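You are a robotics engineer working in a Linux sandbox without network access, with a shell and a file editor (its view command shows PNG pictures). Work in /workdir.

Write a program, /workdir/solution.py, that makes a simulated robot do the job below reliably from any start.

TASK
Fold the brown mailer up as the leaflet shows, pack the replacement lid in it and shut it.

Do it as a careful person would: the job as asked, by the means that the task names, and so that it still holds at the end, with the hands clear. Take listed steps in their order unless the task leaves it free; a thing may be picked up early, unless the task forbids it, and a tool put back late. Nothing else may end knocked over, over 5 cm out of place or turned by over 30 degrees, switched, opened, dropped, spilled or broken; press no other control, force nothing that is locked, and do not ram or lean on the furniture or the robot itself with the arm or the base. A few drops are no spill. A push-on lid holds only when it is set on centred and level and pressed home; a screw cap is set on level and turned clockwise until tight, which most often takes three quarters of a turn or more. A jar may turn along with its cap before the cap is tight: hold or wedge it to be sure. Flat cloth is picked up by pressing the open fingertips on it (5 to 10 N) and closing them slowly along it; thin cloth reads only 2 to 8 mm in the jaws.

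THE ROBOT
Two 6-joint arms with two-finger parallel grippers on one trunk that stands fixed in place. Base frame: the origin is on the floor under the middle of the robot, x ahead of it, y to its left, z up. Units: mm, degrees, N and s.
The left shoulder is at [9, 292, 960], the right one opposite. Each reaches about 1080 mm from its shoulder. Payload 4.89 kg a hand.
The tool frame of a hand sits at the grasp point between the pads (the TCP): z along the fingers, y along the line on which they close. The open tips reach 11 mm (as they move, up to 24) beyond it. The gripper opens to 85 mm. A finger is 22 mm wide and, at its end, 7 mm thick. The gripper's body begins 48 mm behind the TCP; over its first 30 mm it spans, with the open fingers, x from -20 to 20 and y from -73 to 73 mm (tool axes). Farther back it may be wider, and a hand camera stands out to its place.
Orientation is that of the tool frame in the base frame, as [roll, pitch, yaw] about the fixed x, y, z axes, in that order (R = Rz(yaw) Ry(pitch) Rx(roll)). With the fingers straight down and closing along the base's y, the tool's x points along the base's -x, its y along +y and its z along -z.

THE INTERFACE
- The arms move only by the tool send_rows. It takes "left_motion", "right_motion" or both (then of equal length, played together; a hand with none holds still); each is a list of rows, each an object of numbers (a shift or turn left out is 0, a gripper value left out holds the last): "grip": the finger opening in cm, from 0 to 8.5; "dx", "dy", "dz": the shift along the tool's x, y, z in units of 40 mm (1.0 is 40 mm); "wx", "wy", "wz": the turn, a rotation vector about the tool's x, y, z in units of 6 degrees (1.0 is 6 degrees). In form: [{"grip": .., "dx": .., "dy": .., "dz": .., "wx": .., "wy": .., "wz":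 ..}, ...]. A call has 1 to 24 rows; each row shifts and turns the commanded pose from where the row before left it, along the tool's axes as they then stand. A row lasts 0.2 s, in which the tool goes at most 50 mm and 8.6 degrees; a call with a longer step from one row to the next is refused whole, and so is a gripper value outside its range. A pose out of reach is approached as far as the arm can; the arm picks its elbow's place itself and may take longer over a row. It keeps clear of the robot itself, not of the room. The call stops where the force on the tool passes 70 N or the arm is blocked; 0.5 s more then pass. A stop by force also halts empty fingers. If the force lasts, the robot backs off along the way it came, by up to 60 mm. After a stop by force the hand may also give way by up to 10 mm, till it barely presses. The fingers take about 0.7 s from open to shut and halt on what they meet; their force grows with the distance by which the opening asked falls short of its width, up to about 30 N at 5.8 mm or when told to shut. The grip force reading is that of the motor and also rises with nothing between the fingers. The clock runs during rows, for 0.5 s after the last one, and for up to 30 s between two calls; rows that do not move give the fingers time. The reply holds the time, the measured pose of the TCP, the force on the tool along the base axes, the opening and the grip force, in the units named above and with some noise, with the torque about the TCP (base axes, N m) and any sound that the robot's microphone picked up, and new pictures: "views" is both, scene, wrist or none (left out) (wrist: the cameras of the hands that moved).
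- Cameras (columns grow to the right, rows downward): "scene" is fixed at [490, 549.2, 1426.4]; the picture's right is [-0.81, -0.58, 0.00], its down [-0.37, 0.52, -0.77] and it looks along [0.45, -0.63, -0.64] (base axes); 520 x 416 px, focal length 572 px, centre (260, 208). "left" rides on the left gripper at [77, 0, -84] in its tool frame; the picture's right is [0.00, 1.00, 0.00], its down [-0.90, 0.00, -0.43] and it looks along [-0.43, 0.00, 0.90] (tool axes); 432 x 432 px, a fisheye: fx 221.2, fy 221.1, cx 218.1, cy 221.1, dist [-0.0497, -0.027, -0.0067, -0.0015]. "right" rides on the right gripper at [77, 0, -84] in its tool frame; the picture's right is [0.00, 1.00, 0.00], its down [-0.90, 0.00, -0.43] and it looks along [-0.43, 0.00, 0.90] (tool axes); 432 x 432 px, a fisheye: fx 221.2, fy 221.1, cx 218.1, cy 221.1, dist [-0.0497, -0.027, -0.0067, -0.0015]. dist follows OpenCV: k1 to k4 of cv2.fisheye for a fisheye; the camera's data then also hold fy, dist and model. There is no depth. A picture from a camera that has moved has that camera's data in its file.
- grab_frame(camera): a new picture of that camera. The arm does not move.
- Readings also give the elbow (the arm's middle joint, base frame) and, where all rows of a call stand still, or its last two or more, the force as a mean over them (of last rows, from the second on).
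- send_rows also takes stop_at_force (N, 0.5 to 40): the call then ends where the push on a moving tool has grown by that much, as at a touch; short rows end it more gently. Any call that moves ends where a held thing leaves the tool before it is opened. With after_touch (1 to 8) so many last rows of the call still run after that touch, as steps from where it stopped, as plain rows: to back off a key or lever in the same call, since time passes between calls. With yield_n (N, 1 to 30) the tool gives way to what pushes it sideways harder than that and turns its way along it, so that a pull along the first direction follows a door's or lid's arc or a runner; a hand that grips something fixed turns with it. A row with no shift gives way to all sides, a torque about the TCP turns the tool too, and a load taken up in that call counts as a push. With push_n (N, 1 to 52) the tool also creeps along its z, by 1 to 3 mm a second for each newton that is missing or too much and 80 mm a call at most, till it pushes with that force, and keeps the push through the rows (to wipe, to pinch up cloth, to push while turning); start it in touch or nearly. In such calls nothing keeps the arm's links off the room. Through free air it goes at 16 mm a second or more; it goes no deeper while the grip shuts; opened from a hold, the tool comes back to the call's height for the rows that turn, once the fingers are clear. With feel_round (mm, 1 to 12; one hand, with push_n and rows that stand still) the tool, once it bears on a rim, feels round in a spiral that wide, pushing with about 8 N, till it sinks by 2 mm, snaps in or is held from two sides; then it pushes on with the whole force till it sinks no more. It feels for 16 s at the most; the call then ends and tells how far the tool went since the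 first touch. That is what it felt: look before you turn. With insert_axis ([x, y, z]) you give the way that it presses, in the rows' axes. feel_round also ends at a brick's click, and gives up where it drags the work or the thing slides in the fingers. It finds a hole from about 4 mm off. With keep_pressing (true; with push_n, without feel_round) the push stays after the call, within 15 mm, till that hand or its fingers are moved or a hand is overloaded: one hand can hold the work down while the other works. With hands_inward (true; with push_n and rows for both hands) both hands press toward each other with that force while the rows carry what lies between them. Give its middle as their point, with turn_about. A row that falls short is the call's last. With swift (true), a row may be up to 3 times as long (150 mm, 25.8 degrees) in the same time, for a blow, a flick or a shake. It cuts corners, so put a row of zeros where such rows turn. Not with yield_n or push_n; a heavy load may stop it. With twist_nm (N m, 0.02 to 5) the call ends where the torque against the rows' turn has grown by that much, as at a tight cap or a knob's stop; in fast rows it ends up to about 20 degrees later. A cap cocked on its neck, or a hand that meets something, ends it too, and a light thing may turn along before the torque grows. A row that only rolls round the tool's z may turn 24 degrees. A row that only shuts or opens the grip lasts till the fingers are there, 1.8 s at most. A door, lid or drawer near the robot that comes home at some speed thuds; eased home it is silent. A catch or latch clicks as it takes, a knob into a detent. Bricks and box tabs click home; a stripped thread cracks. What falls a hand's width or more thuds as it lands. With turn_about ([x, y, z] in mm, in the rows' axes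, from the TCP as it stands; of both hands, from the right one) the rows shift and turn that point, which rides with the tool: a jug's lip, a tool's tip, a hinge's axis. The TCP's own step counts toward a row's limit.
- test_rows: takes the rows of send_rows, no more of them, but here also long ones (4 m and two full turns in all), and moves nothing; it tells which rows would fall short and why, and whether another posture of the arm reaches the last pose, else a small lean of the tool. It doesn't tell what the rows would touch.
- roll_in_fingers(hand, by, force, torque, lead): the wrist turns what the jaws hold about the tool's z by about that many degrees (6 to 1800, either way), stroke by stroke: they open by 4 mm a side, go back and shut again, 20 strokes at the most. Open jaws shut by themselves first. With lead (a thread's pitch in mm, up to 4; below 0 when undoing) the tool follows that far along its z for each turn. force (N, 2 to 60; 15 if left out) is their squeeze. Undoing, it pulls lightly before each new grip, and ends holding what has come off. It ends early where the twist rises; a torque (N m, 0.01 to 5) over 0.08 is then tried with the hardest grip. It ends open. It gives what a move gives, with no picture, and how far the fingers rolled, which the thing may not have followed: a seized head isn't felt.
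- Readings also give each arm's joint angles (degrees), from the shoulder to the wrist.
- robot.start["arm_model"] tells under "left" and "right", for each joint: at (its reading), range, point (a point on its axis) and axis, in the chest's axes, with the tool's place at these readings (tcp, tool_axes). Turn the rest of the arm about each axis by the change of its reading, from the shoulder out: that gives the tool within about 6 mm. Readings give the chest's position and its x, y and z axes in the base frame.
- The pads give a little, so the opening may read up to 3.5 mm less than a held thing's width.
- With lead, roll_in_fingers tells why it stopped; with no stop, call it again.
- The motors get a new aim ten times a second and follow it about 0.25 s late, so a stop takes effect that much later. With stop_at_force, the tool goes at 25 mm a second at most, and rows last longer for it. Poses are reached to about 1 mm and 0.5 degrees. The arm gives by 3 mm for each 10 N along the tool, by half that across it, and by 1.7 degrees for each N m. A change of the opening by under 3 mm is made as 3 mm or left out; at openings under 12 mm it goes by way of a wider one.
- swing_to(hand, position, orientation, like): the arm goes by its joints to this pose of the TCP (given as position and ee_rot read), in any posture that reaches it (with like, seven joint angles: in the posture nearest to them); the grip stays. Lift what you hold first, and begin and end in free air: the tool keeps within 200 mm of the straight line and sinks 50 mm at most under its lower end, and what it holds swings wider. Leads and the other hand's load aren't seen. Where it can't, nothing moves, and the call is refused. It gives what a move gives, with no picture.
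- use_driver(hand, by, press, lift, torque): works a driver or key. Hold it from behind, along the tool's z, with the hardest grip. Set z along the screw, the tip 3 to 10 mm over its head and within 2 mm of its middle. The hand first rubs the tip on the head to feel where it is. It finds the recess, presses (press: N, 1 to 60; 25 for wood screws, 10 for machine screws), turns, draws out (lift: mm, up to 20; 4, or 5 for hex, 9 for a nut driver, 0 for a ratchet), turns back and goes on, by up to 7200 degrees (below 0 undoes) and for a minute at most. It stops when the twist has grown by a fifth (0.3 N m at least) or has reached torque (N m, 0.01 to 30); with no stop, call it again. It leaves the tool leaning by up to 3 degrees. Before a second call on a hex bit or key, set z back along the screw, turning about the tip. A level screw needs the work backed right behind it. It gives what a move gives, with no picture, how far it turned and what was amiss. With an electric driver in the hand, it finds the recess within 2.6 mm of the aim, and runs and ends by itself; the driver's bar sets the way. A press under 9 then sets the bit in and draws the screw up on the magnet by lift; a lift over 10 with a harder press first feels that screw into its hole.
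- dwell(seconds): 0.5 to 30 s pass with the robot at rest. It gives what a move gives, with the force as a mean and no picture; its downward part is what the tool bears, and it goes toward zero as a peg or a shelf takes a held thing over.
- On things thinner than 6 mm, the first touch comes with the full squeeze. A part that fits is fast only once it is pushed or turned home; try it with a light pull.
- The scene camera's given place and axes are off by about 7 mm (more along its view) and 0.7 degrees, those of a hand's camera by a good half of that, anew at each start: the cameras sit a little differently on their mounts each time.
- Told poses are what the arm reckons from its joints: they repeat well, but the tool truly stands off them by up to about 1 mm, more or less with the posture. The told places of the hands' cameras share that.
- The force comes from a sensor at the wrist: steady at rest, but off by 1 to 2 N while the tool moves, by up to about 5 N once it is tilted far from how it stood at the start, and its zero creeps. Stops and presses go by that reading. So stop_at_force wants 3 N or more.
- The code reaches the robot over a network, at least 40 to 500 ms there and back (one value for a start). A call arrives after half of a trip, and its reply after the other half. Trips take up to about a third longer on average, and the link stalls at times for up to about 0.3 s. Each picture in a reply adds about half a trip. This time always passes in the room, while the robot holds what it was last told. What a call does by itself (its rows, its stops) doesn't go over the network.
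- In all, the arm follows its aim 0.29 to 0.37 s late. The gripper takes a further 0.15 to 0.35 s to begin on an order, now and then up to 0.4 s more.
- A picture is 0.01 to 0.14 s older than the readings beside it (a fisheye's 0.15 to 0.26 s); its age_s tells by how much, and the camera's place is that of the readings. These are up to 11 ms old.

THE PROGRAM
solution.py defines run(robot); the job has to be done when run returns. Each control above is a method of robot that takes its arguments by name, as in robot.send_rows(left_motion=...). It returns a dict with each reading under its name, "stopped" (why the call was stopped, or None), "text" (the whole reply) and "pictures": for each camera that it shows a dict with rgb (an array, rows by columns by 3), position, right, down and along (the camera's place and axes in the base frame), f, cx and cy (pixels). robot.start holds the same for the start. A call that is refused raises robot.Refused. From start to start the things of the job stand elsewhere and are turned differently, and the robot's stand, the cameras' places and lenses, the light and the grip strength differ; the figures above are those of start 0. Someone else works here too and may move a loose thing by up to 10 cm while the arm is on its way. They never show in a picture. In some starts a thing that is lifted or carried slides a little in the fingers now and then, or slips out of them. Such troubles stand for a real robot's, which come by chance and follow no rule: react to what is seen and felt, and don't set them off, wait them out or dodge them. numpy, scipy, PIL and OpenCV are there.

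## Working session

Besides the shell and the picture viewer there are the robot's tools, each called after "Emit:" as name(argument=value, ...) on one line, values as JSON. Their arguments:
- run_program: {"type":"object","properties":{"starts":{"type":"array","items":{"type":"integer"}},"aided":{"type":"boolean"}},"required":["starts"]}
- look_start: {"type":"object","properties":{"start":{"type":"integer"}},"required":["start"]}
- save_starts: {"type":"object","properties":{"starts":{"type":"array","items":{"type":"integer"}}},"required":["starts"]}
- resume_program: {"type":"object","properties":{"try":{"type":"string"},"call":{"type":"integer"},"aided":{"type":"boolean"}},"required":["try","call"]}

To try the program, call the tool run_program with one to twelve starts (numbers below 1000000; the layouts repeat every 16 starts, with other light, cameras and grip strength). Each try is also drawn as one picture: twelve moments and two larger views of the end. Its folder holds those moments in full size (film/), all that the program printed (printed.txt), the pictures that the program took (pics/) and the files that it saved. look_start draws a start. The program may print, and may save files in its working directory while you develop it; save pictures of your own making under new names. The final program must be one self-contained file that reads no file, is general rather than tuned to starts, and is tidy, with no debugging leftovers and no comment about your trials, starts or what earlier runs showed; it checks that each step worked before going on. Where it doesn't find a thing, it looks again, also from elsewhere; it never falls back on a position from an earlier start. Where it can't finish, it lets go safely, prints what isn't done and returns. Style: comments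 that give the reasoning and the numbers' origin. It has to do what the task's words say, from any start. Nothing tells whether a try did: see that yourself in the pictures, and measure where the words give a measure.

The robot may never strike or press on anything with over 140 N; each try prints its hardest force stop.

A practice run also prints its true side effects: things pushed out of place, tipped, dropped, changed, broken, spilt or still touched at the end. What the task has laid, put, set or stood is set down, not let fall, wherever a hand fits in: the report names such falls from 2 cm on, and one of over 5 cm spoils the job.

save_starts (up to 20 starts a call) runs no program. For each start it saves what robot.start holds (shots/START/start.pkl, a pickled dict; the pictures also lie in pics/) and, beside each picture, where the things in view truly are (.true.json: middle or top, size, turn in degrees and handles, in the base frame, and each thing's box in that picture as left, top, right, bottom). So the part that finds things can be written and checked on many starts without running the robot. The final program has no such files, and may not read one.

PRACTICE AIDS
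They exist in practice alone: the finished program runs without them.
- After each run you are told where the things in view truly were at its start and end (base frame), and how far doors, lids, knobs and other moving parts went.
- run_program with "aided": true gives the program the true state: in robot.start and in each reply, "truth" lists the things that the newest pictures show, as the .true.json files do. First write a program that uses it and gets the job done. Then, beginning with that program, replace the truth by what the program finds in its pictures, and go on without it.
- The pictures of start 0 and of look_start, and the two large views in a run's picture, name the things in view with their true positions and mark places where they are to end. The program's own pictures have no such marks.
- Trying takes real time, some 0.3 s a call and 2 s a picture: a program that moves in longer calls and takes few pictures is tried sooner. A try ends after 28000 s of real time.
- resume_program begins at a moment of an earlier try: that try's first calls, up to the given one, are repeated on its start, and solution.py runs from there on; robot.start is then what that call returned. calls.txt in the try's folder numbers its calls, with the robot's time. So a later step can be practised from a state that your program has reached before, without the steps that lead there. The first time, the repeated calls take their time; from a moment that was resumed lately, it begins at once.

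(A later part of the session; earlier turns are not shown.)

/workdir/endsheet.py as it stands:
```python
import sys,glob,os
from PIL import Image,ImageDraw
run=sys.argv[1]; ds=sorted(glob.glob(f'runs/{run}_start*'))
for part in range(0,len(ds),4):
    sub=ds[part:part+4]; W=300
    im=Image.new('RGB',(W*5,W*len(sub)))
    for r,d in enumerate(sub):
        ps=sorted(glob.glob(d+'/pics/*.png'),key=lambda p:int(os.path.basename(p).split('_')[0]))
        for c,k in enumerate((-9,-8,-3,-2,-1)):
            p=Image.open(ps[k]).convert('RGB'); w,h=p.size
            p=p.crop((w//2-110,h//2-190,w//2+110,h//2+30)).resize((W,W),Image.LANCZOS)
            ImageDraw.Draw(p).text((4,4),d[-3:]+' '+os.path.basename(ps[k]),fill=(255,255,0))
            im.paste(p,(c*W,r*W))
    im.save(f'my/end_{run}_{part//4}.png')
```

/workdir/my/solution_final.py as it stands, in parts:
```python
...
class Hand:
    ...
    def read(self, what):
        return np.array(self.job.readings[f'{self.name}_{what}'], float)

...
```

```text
truly, at the start (base frame, mm): brown mailer middle [751.0, -46.0, 741.0], turned -63.0 degrees; replacement lid middle [854.0, -381.0, 756.0], turned 141.0 degrees; brown mailer inside top [754.0, -45.0, 743.0], turned -63.0 degrees; brown mailer left front ear middle [624.0, 18.0, 741.0], turned to -0.0 degrees (shut 90.0, open 0.0); brown mailer left inner wall middle [666.0, 120.0, 741.0], turned to 0.0 degrees (shut 90.0, open 0.0); brown mailer right front ear middle [728.0, -187.0, 741.0], turned to -0.0 degrees (shut 90.0, open 0.0); brown mailer left wall top middle [681.0, 92.0, 741.0], turned to 0.0 degrees (shut 90.0, open 0.0); brown mailer left outer wall middle [695.0, 63.0, 741.0], turned to -0.0 degrees (shut 90.0, open 0.0); brown mailer right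 inner wall middle [835.0, -213.0, 741.0], turned to 0.0 degrees (shut 90.0, open 0.0); brown mailer right wall top middle [821.0, -184.0, 741.0], turned to 0.0 degrees (shut 90.0, open 0.0); brown mailer right outer wall middle [806.0, -156.0, 741.0], turned to -0.0 degrees (shut 90.0, open 0.0); brown mailer left back ear middle [774.0, 94.0, 741.0], turned to 0.0 degrees (shut 90.0, open 0.0); brown mailer front wall middle [675.0, -85.0, 741.0], turned to 0.0 degrees (shut 90.0, open 0.0); brown mailer back wall middle [827.0, -8.0, 741.0], turned to -0.0 degrees (shut 90.0, open 0.0); brown mailer left lid wing middle [856.0, 123.0, 741.0], turned to 0.0 degrees (shut 90.0, open 0.0)
truly, at the end (base frame, mm): brown mailer left wall top middle [693.0, 339.0, 799.0], turned to 93.2 degrees (shut 90.0, open 0.0); brown mailer left outer wall middle [693.0, 343.0, 771.0], turned to 89.5 degrees (shut 90.0, open 0.0); brown mailer left inner wall middle [693.0, 336.0, 771.0], turned to 86.1 degrees (shut 90.0, open 0.0); brown mailer left lid wing middle [694.0, 328.0, 776.0], turned to 97.7 degrees (shut 90.0, open 0.0); brown mailer lid middle [696.0, 249.0, 797.0], turned to 91.5 degrees (shut 90.0, open 0.0); brown mailer front wall middle [638.0, 248.0, 770.0], turned to 89.5 degrees (shut 90.0, open 0.0); brown mailer tuck flap middle [641.0, 248.0, 769.0], turned to 88.0 degrees (shut 90.0, open 0.0)
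truly, parts that move: brown mailer left front ear turns from 90 (shut) to 0 (open) degrees: -0 at the start, -47.1 to 154.1 on the way, 89.5 at the end; brown mailer left inner wall turns from 90 (shut) to 0 (open) degrees: 0 at the start, -0.1 to 109.7 on the way, 86.1 at the end; brown mailer right front ear turns from 90 (shut) to 0 (open) degrees: -0 at the start, -47.1 to 150 on the way, 89.5 at the end; brown mailer left wall top turns from 90 (shut) to 0 (open) degrees: 0 at the start, -0.1 to 99.6 on the way, 93.2 at the end; brown mailer left outer wall turns from 90 (shut) to 0 (open) degrees: -0 at the start, -0 to 90.4 on the way, 89.5 at the end; brown mailer right inner wall turns from 90 (shut) to 0 (open) degrees: 0 at the start, 0 to 109.5 on the way, 88.5 at the end; brown mailer right wall top turns from 90 (shut) to 0 (open) degrees: 0 at the start, 0 to 99.3 on the way, 90.7 at the end; brown mailer right outer wall turns from 90 (shut) to 0 (open) degrees: -0 at the start, -0 to 90.4 on the way, 89.5 at the end

start 965532: the program ran to its end; ended at 1652 s after 801 calls; force stops 0; side effects: none; picture: runs/124_start965532/film.png
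truly, at the start (base frame, mm): brown mailer middle [721.0, 31.0, 741.0], turned -110.0 degrees; replacement lid middle [779.0, -241.0, 756.0], turned 162.0 degrees; brown mailer inside top [725.0, 30.0, 743.0], turned -110.0 degrees; brown mailer right inner wall middle [657.0, -144.0, 741.0], turned to 0.0 degrees (shut 90.0, open 0.0); brown mailer right wall top middle [668.0, -114.0, 741.0], turned to 0.0 degrees (shut 90.0, open 0.0); brown mailer right front ear middle [603.0, -48.0, 741.0], turned to -0.0 degrees (shut 90.0, open 0.0); brown mailer right outer wall middle [679.0, -84.0, 741.0], turned to -0.0 degrees (shut 90.0, open 0.0); brown mailer front wall middle [641.0, 60.0, 741.0], turned to 0.0 degrees (shut 90.0, open 0.0); brown mailer left front ear middle [681.0, 168.0, 741.0], turned to -0.0 degrees (shut 90.0, open 0.0); brown mailer right back ear middle [761.0, -105.0, 741.0], turned to 0.0 degrees (shut 90.0, open 0.0); brown mailer left outer wall middle [763.0, 146.0, 741.0], turned to -0.0 degrees (shut 90.0, open 0.0); brown mailer left wall top middle [774.0, 177.0, 741.0], turned to 0.0 degrees (shut 90.0, open 0.0); brown mailer left inner wall middle [785.0, 207.0, 741.0], turned to 0.0 degrees (shut 90.0, open 0.0); brown mailer right lid wing middle [846.0, -124.0, 741.0], turned to 0.0 degrees (shut 90.0, open 0.0); brown mailer back wall middle [801.0, 2.0, 741.0], turned to -0.0 degrees (shut 90.0, open 0.0); brown mailer left back ear middle [839.0, 111.0, 741.0], turned to 0.0 degrees (shut 90.0, open 0.0)
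truly, at the end (base frame, mm): brown mailer left wall top middle [696.0, 337.0, 799.0], turned to 94.3 degrees (shut 90.0, open 0.0); brown mailer left outer wall middle [696.0, 341.0, 771.0], turned to 89.5 degrees (shut 90.0, open 0.0); brown mailer left inner wall middle [696.0, 334.0, 770.0], turned to 85.0 degrees (shut 90.0, open 0.0); brown mailer left lid wing middle [697.0, 328.0, 776.0], turned to 94.2 degrees (shut 90.0, open 0.0); brown mailer front wall middle [639.0, 247.0, 770.0], turned to 89.5 degrees (shut 90.0, open 0.0); brown mailer lid middle [697.0, 247.0, 797.0], turned to 91.5 degrees (shut 90.0, open 0.0); brown mailer tuck flap middle [642.0, 247.0, 769.0], turned to 88.0 degrees (shut 90.0, open 0.0)
truly, parts that move: brown mailer right inner wall turns from 90 (shut) to 0 (open) degrees: 0 at the start, 0 to 109.6 on the way, 88.3 at the end; brown mailer right wall top turns from 90 (shut) to 0 (open) degrees: 0 at the start, 0 to 99.3 on the way, 91 at the end; brown mailer right front ear turns from 90 (shut) to 0 (open) degrees: -0 at the start, -43.7 to 149.2 on the way, 89.5 at the end; brown mailer right outer wall turns from 90 (shut) to 0 (open) degrees: -0 at the start, -0 to 90.4 on the way, 89.5 at the end; brown mailer front wall turns from 90 (shut) to 0 (open) degrees: 0 at the start, 0 to 150.7 on the way, 89.5 at the end; brown mailer left front ear turns from 90 (shut) to 0 (open) degrees: -0 at the start, -43.7 to 151.3 on the way, 89.5 at the end; brown mailer right back ear turns from 90 (shut) to 0 (open) degrees: 0 at the start, -51.3 to 154.1 on the way, 89.5 at the end; brown mailer left outer wall turns from 90 (shut) to 0 (open) degrees: -0 at the start, -0 to 90.4 on the way, 89.5 at the end
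```

```bash
cd /workdir && for d in runs/124_start*; do echo "$d [$(cat $d/printed.txt)]: $(ls $d/pics | grep 'scene.png' | sed 's/_scene.png//' | sort -n | tr '\n' ' ')"; done; sed -i "s/d\[-3:\]/d.split('start')[1]/" endsheet.py; python endsheet.py 124
python - <<'E'
from PIL import Image,ImageDraw
import glob
def sheet(d,names,out,W=380):
    im=Image.new('RGB',(W*4,W*((len(names)+3)//4)))
    for i,n in enumerate(names):
        p=Image.open(f'{d}/pics/{n}.png').convert('RGB').resize((W,W),Image.LANCZOS)
        ImageDraw.Draw(p).text((4,4),n,fill=(255,255,0)); im.paste(p,(i%4*W,i//4*W))
    im.save(out)
sheet('runs/122_start305',['766_scene','775_right','778_right','781_right','801_scene','807_left','810_left','815_left'],'my/retry305.png')
import os
print(sorted([f for f in os.listdir('runs/123_start313/pics') if f.endswith('png') and int(f.split('_')[0])<185]))
E
sed -n 1,3p runs/122_start305/calls.txt >/dev/null; cmp solution.py runs/124_start90417/solution.py && echo same
```

```text
runs/124_start153826 []: 000 021 079 728 
runs/124_start271939 []: 000 021 058 151 185 827 
runs/124_start338052 []: 000 018 052 094 127 753 
runs/124_start407765 []: 000 018 056 120 132 167 815 
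runs/124_start482310 []: 000 018 097 127 793 
runs/124_start569143 []: 000 018 054 135 180 826 
runs/124_start620888 []: 000 021 058 151 185 826 
runs/124_start744601 []: 000 018 058 135 162 776 
runs/124_start813354 []: 000 018 105 739 
runs/124_start877019 []: 000 019 095 759 
runs/124_start90417 []: 000 019 097 752 
runs/124_start965532 []: 000 021 097 746 
['000_left.png', '000_right.png', '000_scene.png', '006_left.png', '010_left.png', '014_left.png', '018_left.png', '019_scene.png', '020_left.png', '021_right.png', '029_left.png', '033_left.png', '037_left.png', '056_left.png', '057_scene.png', '058_left.png', '059_right.png', '064_left.png', '068_left.png', '082_left.png', '094_left.png', '107_left.png', '116_left.png', '117_scene.png', '118_left.png', '119_right.png', '123_left.png', '127_left.png', '129_left.png', '146_left.png', '147_scene.png', '148_left.png', '149_right.png', '153_left.png', '159_scene.png', '163_left.png', '166_left.png', '171_left.png', '174_left.png', '179_right.png', '183_right.png']
same
```

View /workdir/my/end_124_0.png

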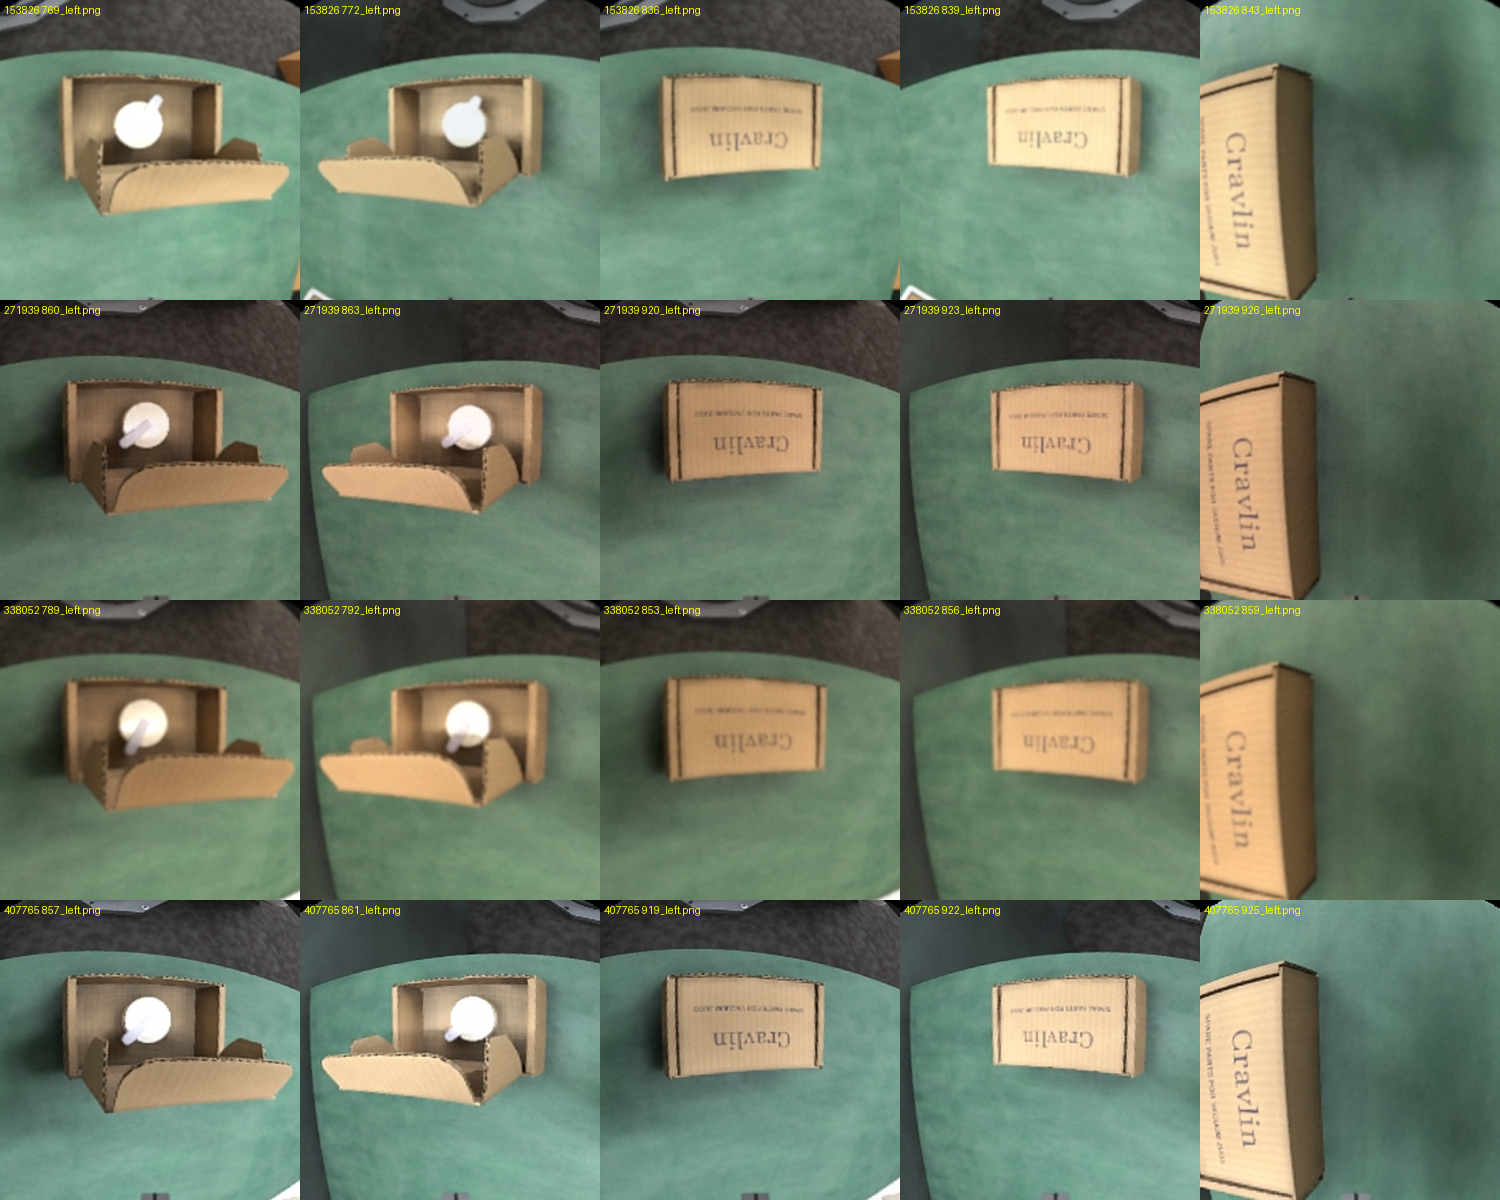

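View /workdir/my/end_124_1.png

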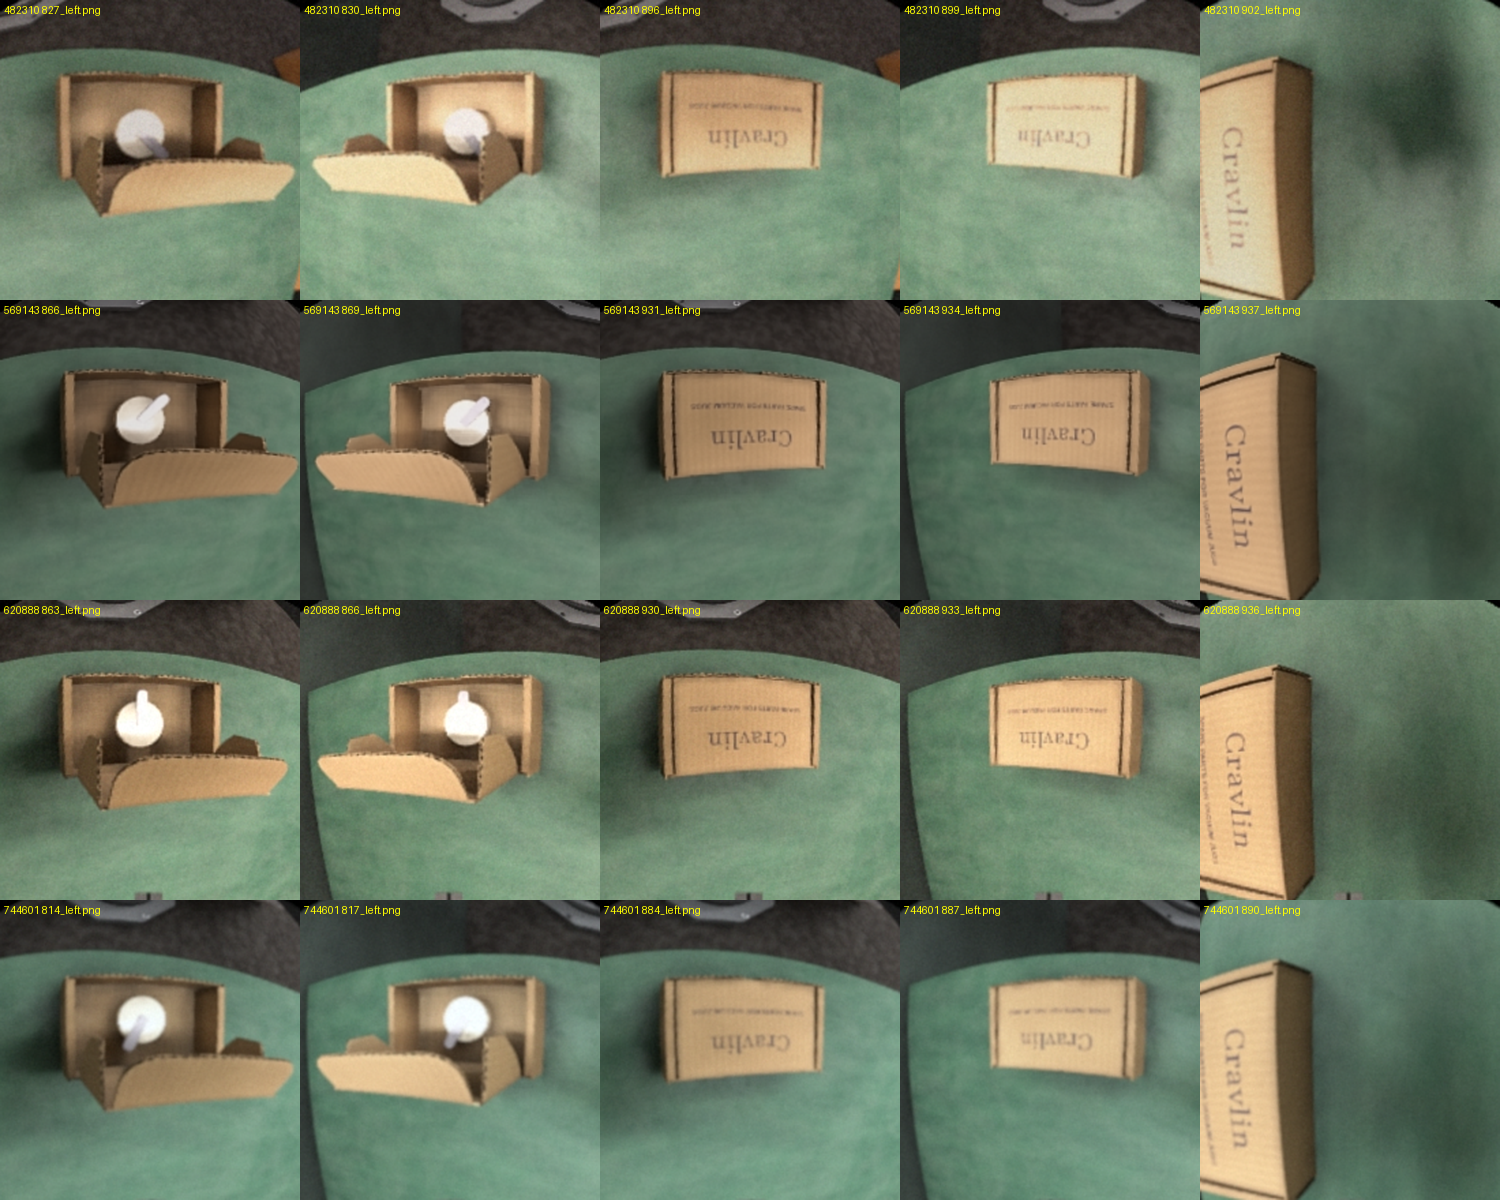

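View /workdir/my/end_124_2.png

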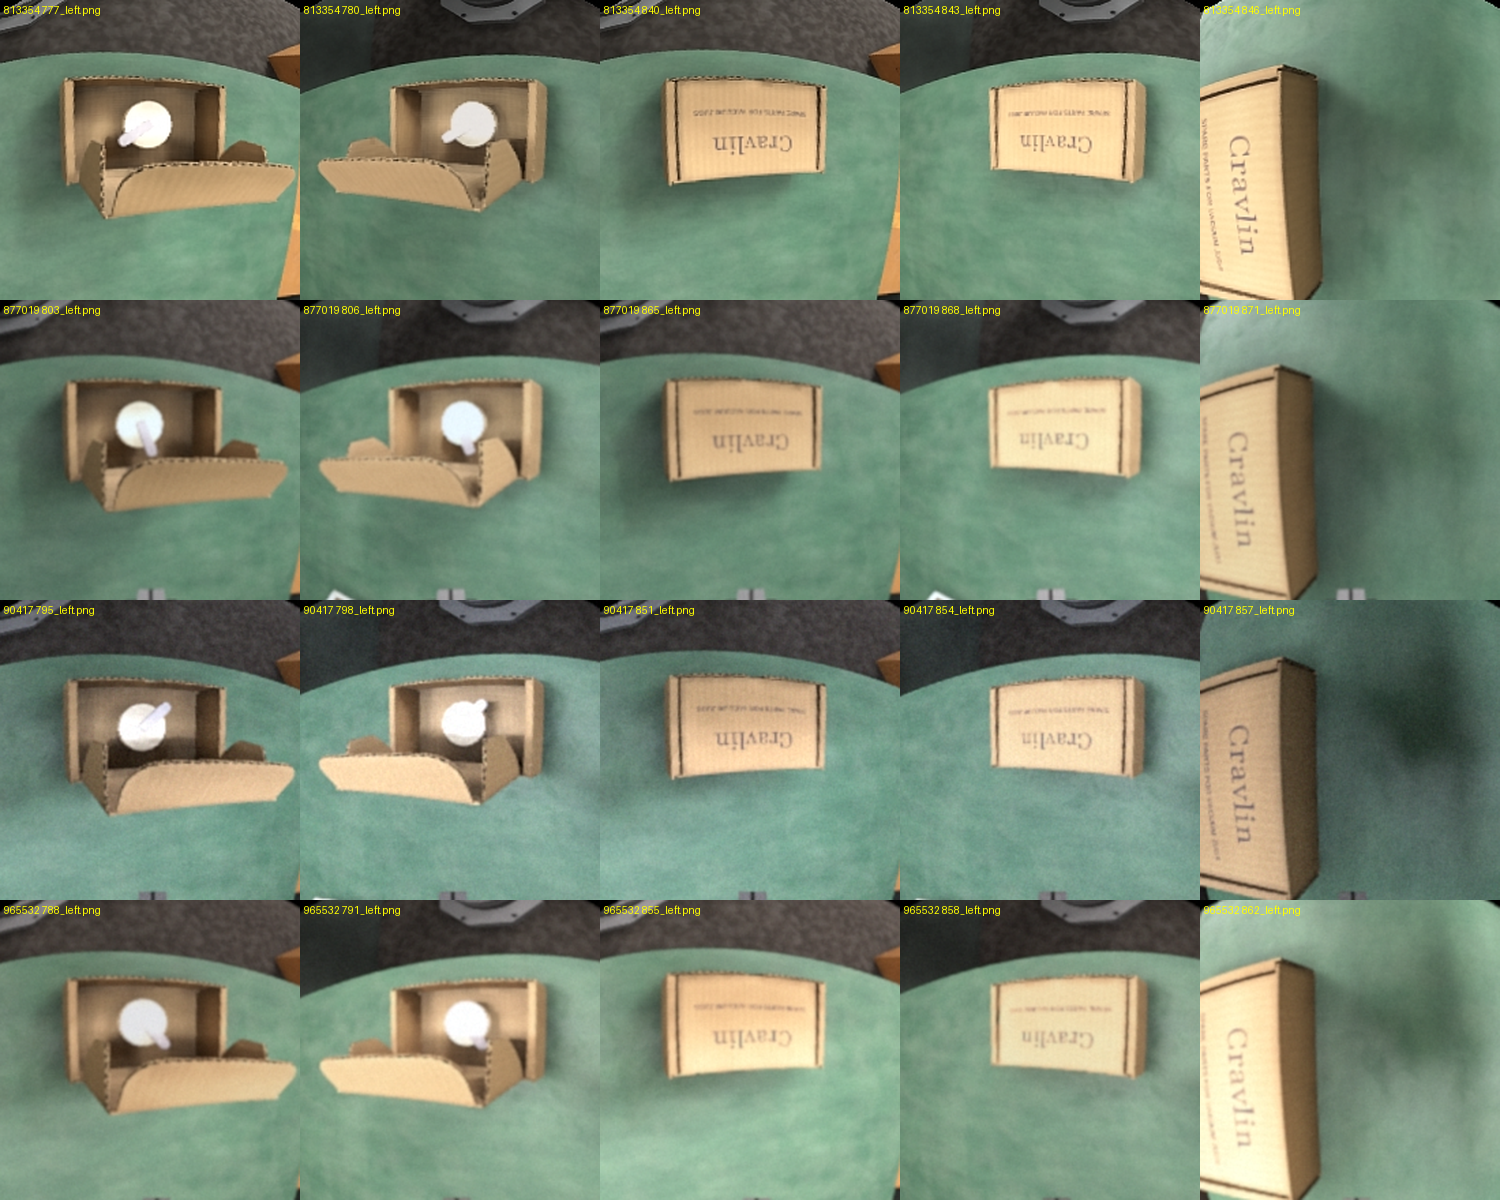

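View /workdir/my/retry305.png

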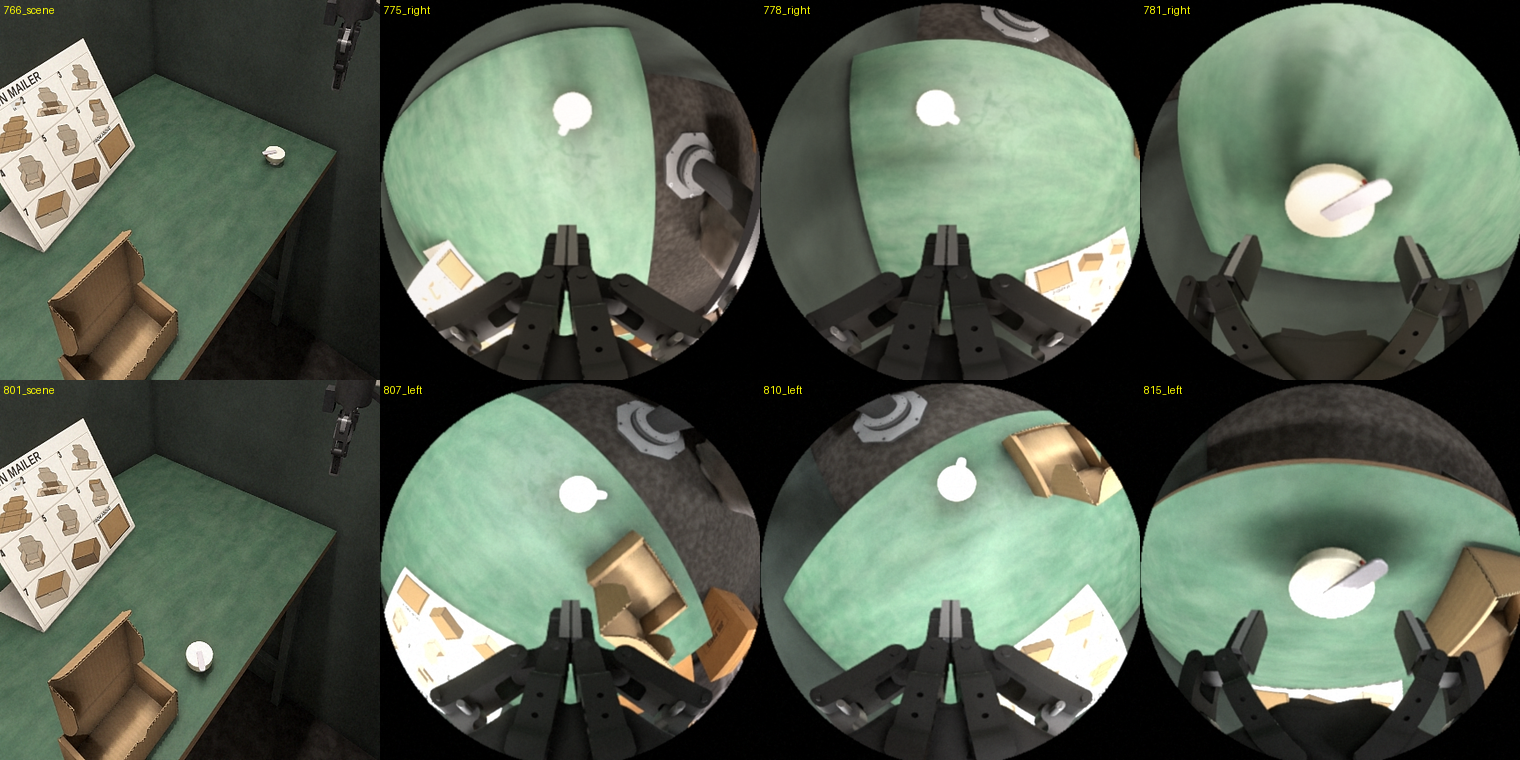

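```bash
cd /workdir && awk '$1>=722 && $1<=748' runs/122_start305/calls.txt; cat runs/122_start305/pics/781_right.json | head -c 600; echo
for s in 407765 482310; do ls runs/124_start$s/pics | grep png | sort -n | awk -F_ '$1>85 && $1<185' | tr '\n' ' '; echo; done
python - <<'E'
from PIL import Image,ImageDraw
import os
rows=[('runs/124_start407765',120,145),('runs/124_start482310',97,140),('runs/123_start313',147,167)]
W=230; im=Image.new('RGB',(W*7,W*3))
for r,(d,a,b) in enumerate(rows):
    fs=sorted([f for f in os.listdir(d+'/pics') if f.endswith('png') and a<=int(f.split('_')[0])<=b],key=lambda f:int(f.split('_')[0]))
    sc=[int(f.split('_')[0]) for f in fs if 'scene' in f]
    fs=[f for f in fs if not any(0<int(f.split('_')[0])-s<=2 for s in sc)]
    for c,f in enumerate(fs[:7]):
        p=Image.open(f'{d}/pics/{f}').convert('RGB').resize((W,W),Image.LANCZOS)
        ImageDraw.Draw(p).text((4,4),f,fill=(255,255,0)); im.paste(p,(c*W,r*W))
im.save('my/extra.png')
E
```

```text
722 1510.1 s send_rows
723 1515.7 s send_rows
724 1521.3 s send_rows
725 1523.2 s send_rows
726 1525.6 s send_rows
727 1527.2 s send_rows
728 1529.2 s send_rows
729 1532.5 s send_rows
730 1536.8 s send_rows
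731 1538.4 s dwell
732 1538.6 s grab_frame
733 1541.8 s send_rows
734 1543.4 s dwell
735 1543.6 s grab_frame
736 1546.9 s send_rows
737 1548.1 s send_rows
738 1549.3 s send_rows
739 1550.5 s send_rows
740 1550.7 s grab_frame
741 1550.9 s grab_frame
742 1551.1 s grab_frame
743 1553.7 s send_rows
744 1557.5 s send_rows
745 1559.1 s dwell
746 1559.2 s grab_frame
747 1562.3 s send_rows
748 1564.0 s dwell
{"position": [699.8, -332.3, 859.5], "right": [0.9614, 0.2751, -0.003], "down": [0.2047, -0.7081, 0.6757], "along": [0.1838, -0.6503, -0.7371], "f": 221.2, "cx": 218.1, "cy": 221.1, "fy": 221.1, "dist": [-0.0497, -0.027, -0.0067, -0.0015], "model": "fisheye", "age_s": 0.233}
095_left.png 107_left.png 119_left.png 120_scene.png 121_left.png 122_right.png 128_left.png 132_scene.png 139_left.png 143_left.png 148_left.png 166_left.png 167_scene.png 168_left.png 169_right.png 173_left.png 176_left.png 184_left.png 
096_left.png 097_scene.png 100_left.png 109_left.png 118_left.png 126_left.png 127_scene.png 128_left.png 129_right.png 134_right.png 138_right.png 146_left.png 149_left.png 157_right.png 160_right.png 163_right.png 172_right.png 
```

View /workdir/my/extra.png

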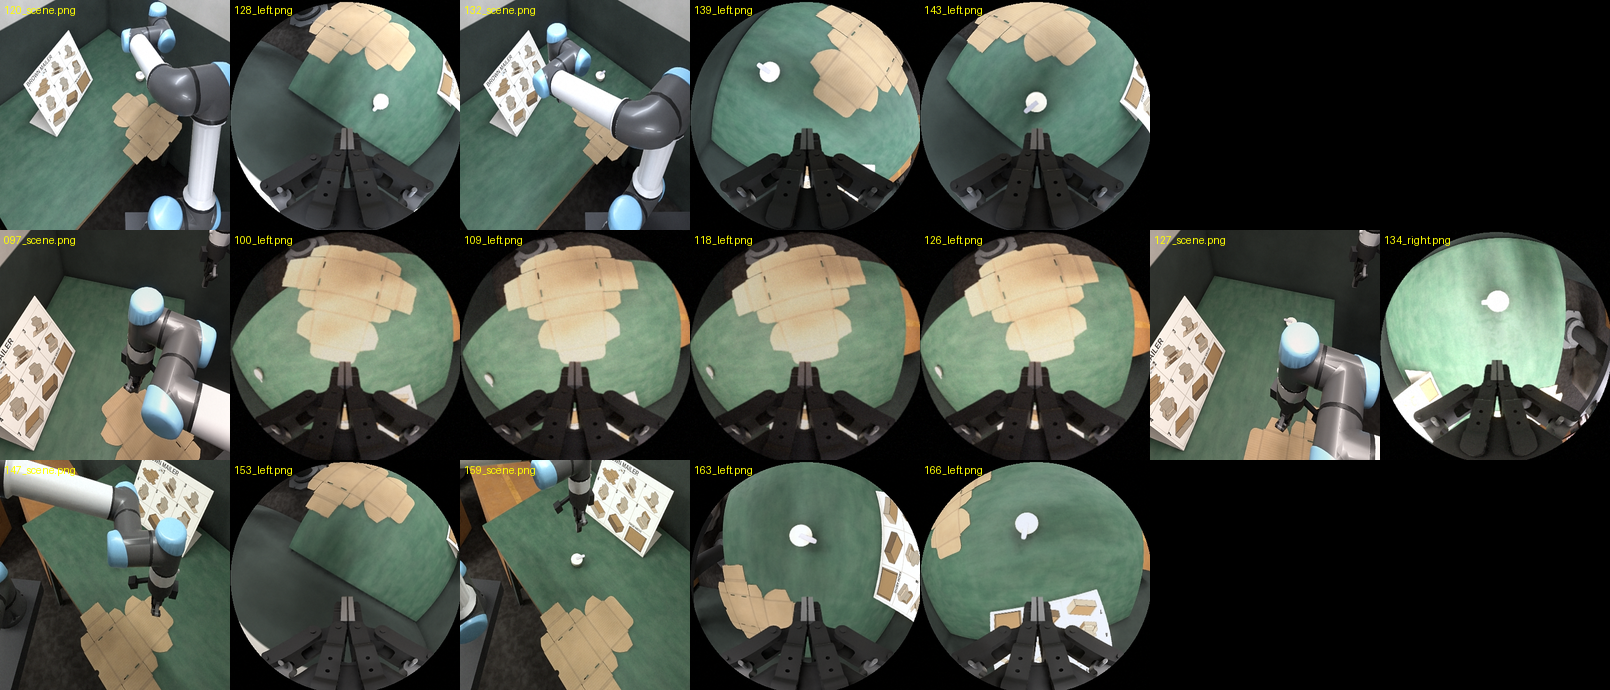

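```bash
cd /workdir && awk '$1>=703 && $1<=730' runs/122_start305/calls.txt; cmp solution.py my/solution_123.py && echo backed_up
```

```text
703 1478.9 s send_rows
704 1480.1 s send_rows
705 1480.2 s grab_frame
706 1480.5 s grab_frame
707 1480.7 s grab_frame
708 1483.2 s send_rows
709 1484.4 s send_rows
710 1485.6 s send_rows
711 1486.8 s send_rows
712 1489.5 s send_rows
713 1491.1 s dwell
714 1491.2 s grab_frame
715 1494.3 s send_rows
716 1495.9 s dwell
717 1496.1 s grab_frame
718 1500.3 s send_rows
719 1501.5 s send_rows
720 1501.7 s grab_frame
721 1507.3 s send_rows
722 1510.1 s send_rows
723 1515.7 s send_rows
724 1521.3 s send_rows
725 1523.2 s send_rows
726 1525.6 s send_rows
727 1527.2 s send_rows
728 1529.2 s send_rows
729 1532.5 s send_rows
730 1536.8 s send_rows
backed_up
```

```bash
cd /workdir && cat > solution.py <<'E'
def run(robot):
    print(robot.start['stopped'])
    print(robot.start['text'])
E
```

```text
(no output)
```

Emit:
resume_program(try="runs/122_start305", call=725, aided=true)

```text
start 305: the program ran to its end; ended at 1523 s after 0 calls; force stops 0; side effects: none; picture: runs/125_start305/film.png
truly, at the start (base frame, mm): brown mailer middle [730.0, -118.0, 741.0], turned -74.0 degrees; replacement lid middle [732.0, -416.0, 756.0], turned -124.0 degrees; brown mailer inside top [734.0, -117.0, 743.0], turned -74.0 degrees; brown mailer left front ear middle [618.0, -30.0, 741.0], turned to -0.0 degrees (shut 90.0, open 0.0); brown mailer left inner wall middle [679.0, 62.0, 741.0], turned to 0.0 degrees (shut 90.0, open 0.0); brown mailer left wall top middle [688.0, 31.0, 741.0], turned to 0.0 degrees (shut 90.0, open 0.0); brown mailer left outer wall middle [697.0, 0.0, 741.0], turned to -0.0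 degrees (shut 90.0, open 0.0); brown mailer front wall middle [648.0, -141.0, 741.0], turned to 0.0 degrees (shut 90.0, open 0.0); brown mailer left back ear middle [780.0, 16.0, 741.0], turned to 0.0 degrees (shut 90.0, open 0.0); brown mailer back wall middle [812.0, -94.0, 741.0], turned to -0.0 degrees (shut 90.0, open 0.0); brown mailer right front ear middle [680.0, -251.0, 741.0], turned to -0.0 degrees (shut 90.0, open 0.0); brown mailer left lid wing middle [866.0, 28.0, 741.0], turned to 0.0 degrees (shut 90.0, open 0.0); brown mailer right outer wall middle [763.0, -236.0, 741.0], turned to -0.0 degrees (shut 90.0, open 0.0)
truly, at the end (base frame, mm): brown mailer middle [696.0, 246.0, 741.0], turned -89.0 degrees; replacement lid middle [667.0, 43.0, 756.0], turned -43.0 degrees; brown mailer inside top [700.0, 246.0, 743.0], turned -89.0 degrees; brown mailer right wall top middle [698.0, 155.0, 800.0], turned to 90.5 degrees (shut 90.0, open 0.0); brown mailer right outer wall middle [698.0, 152.0, 771.0], turned to 89.5 degrees (shut 90.0, open 0.0); brown mailer right front ear middle [666.0, 155.0, 769.0], turned to 89.5 degrees (shut 90.0, open 0.0); brown mailer right inner wall middle [698.0, 159.0, 771.0], turned to 88.8 degrees (shut 90.0, open 0.0); brown mailer right lid wing middle [734.0, 166.0, 856.0], turned to 94.3 degrees (shut 90.0, open 0.0); brown mailer front wall middle [640.0, 244.0, 770.0], turned to 89.7 degrees (shut 90.0, open 0.0); brown mailer lid middle [753.0, 247.0, 854.0], turned to -2.6 degrees (shut 90.0, open 0.0); brown mailer back wall middle [752.0, 247.0, 771.0], turned to 90.9 degrees (shut 90.0, open 0.0); brown mailer tuck flap middle [735.0, 246.0, 925.0], turned to 53.6 degrees (shut 90.0, open 0.0); brown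 mailer left lid wing middle [731.0, 326.0, 856.0], turned to 95.7 degrees (shut 90.0, open 0.0); brown mailer left wall top middle [694.0, 336.0, 799.0], turned to 93.3 degrees (shut 90.0, open 0.0); brown mailer left inner wall middle [695.0, 332.0, 771.0], turned to 86.0 degrees (shut 90.0, open 0.0); brown mailer left front ear middle [663.0, 335.0, 769.0], turned to 89.5 degrees (shut 90.0, open 0.0)
truly, parts that move: brown mailer left front ear turns from 90 (shut) to 0 (open) degrees: -0 at the start, -27.9 to 150.3 on the way, 89.5 at the end; brown mailer left inner wall turns from 90 (shut) to 0 (open) degrees: 0 at the start, 0 to 109.9 on the way, 86 at the end; brown mailer left wall top turns from 90 (shut) to 0 (open) degrees: 0 at the start, -0.1 to 99.1 on the way, 93.3 at the end; brown mailer left outer wall turns from 90 (shut) to 0 (open) degrees: -0 at the start, -0 to 90.4 on the way, 89.5 at the end; brown mailer front wall turns from 90 (shut) to 0 (open) degrees: 0 at the start, 0 to 146.9 on the way, 89.7 at the end; brown mailer left back ear turns from 90 (shut) to 0 (open) degrees: 0 at the start, -53.3 to 149.2 on the way, 89.5 at the end; brown mailer back wall turns from 90 (shut) to 0 (open) degrees: -0 at the start, -0 to 153.3 on the way, 90.9 at the end; brown mailer right front ear turns from 90 (shut) to 0 (open) degrees: -0 at the start, -27.9 to 148.4 on the way, 89.5 at the end
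stopped in row 7 (right hand): the held thing left the tool; the commanded pose is now the measured one
time: 1523.2
left_position: [545.8, 573.7, 1043.9]
left_ee_rot: [179.8, -0.1, -162.5]
left_ft_force: [0.0, 0.7, 0.9]
left_ft_torque: [-0.14, -0.01, -0.01]
left_gripper_width: 0.0
left_gripper_force: 21.6
left_joint angles: [-32.7, 1.7, 0.0, 102.9, 104.6, 90.2, -15.3]
left_elbow: [74.0, 420.9, 1385.1]
right_position: [682.8, 58.3, 829.9]
right_ee_rot: [180.0, 17.3, -179.0]
right_ft_force: [-0.7, 0.4, 2.0]
right_ft_torque: [-0.09, 0.01, -0.08]
right_gripper_width: 52.4
right_gripper_force: 0.0
right_joint angles: [30.3, 44.8, 0.0, 80.5, 140.5, 98.4, 28.2]
right_elbow: [315.0, -263.1, 1260.8]
right joints allow a turn about the tool's z of: [140.0, -200.0]
chest position: [-0.1, -0.1, 960.0]
chest axes: [[1.0, 0.0, 0.0], [0.0, 1.0, 0.0], [0.0, 0.0, 1.0]]
stopped in row 7 (right hand): the held thing left the tool; the commanded pose is now the measured one
```

```bash
cd /workdir && cp my/solution_123.py solution.py && cmp solution.py runs/124_start90417/solution.py && echo restored; cat $(ls -d runs/125*)/printed.txt
```

```text
restored
stopped in row 7 (right hand): the held thing left the tool; the commanded pose is now the measured one
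time: 1523.2
left_position: [545.8, 573.7, 1043.9]
left_ee_rot: [179.8, -0.1, -162.5]
left_ft_force: [0.0, 0.7, 0.9]
left_ft_torque: [-0.14, -0.01, -0.01]
left_gripper_width: 0.0
left_gripper_force: 21.6
left_joint angles: [-32.7, 1.7, 0.0, 102.9, 104.6, 90.2, -15.3]
left_elbow: [74.0, 420.9, 1385.1]
right_position: [682.8, 58.3, 829.9]
right_ee_rot: [180.0, 17.3, -179.0]
right_ft_force: [-0.7, 0.4, 2.0]
right_ft_torque: [-0.09, 0.01, -0.08]
right_gripper_width: 52.4
right_gripper_force: 0.0
right_joint angles: [30.3, 44.8, 0.0, 80.5, 140.5, 98.4, 28.2]
right_elbow: [315.0, -263.1, 1260.8]
right joints allow a turn about the tool's z of: [140.0, -200.0]
chest position: [-0.1, -0.1, 960.0]
chest axes: [[1.0, 0.0, 0.0], [0.0, 1.0, 0.0], [0.0, 0.0, 1.0]]
stopped in row 7 (right hand): the held thing left the tool; the commanded pose is now the measured one
```

```bash
cd /workdir && python -c "import ast;ast.parse(open('solution.py').read());print('ok')" && cmp solution.py runs/124_start965532/solution.py && wc -l solution.py
```

```text
ok
1646 solution.py
```

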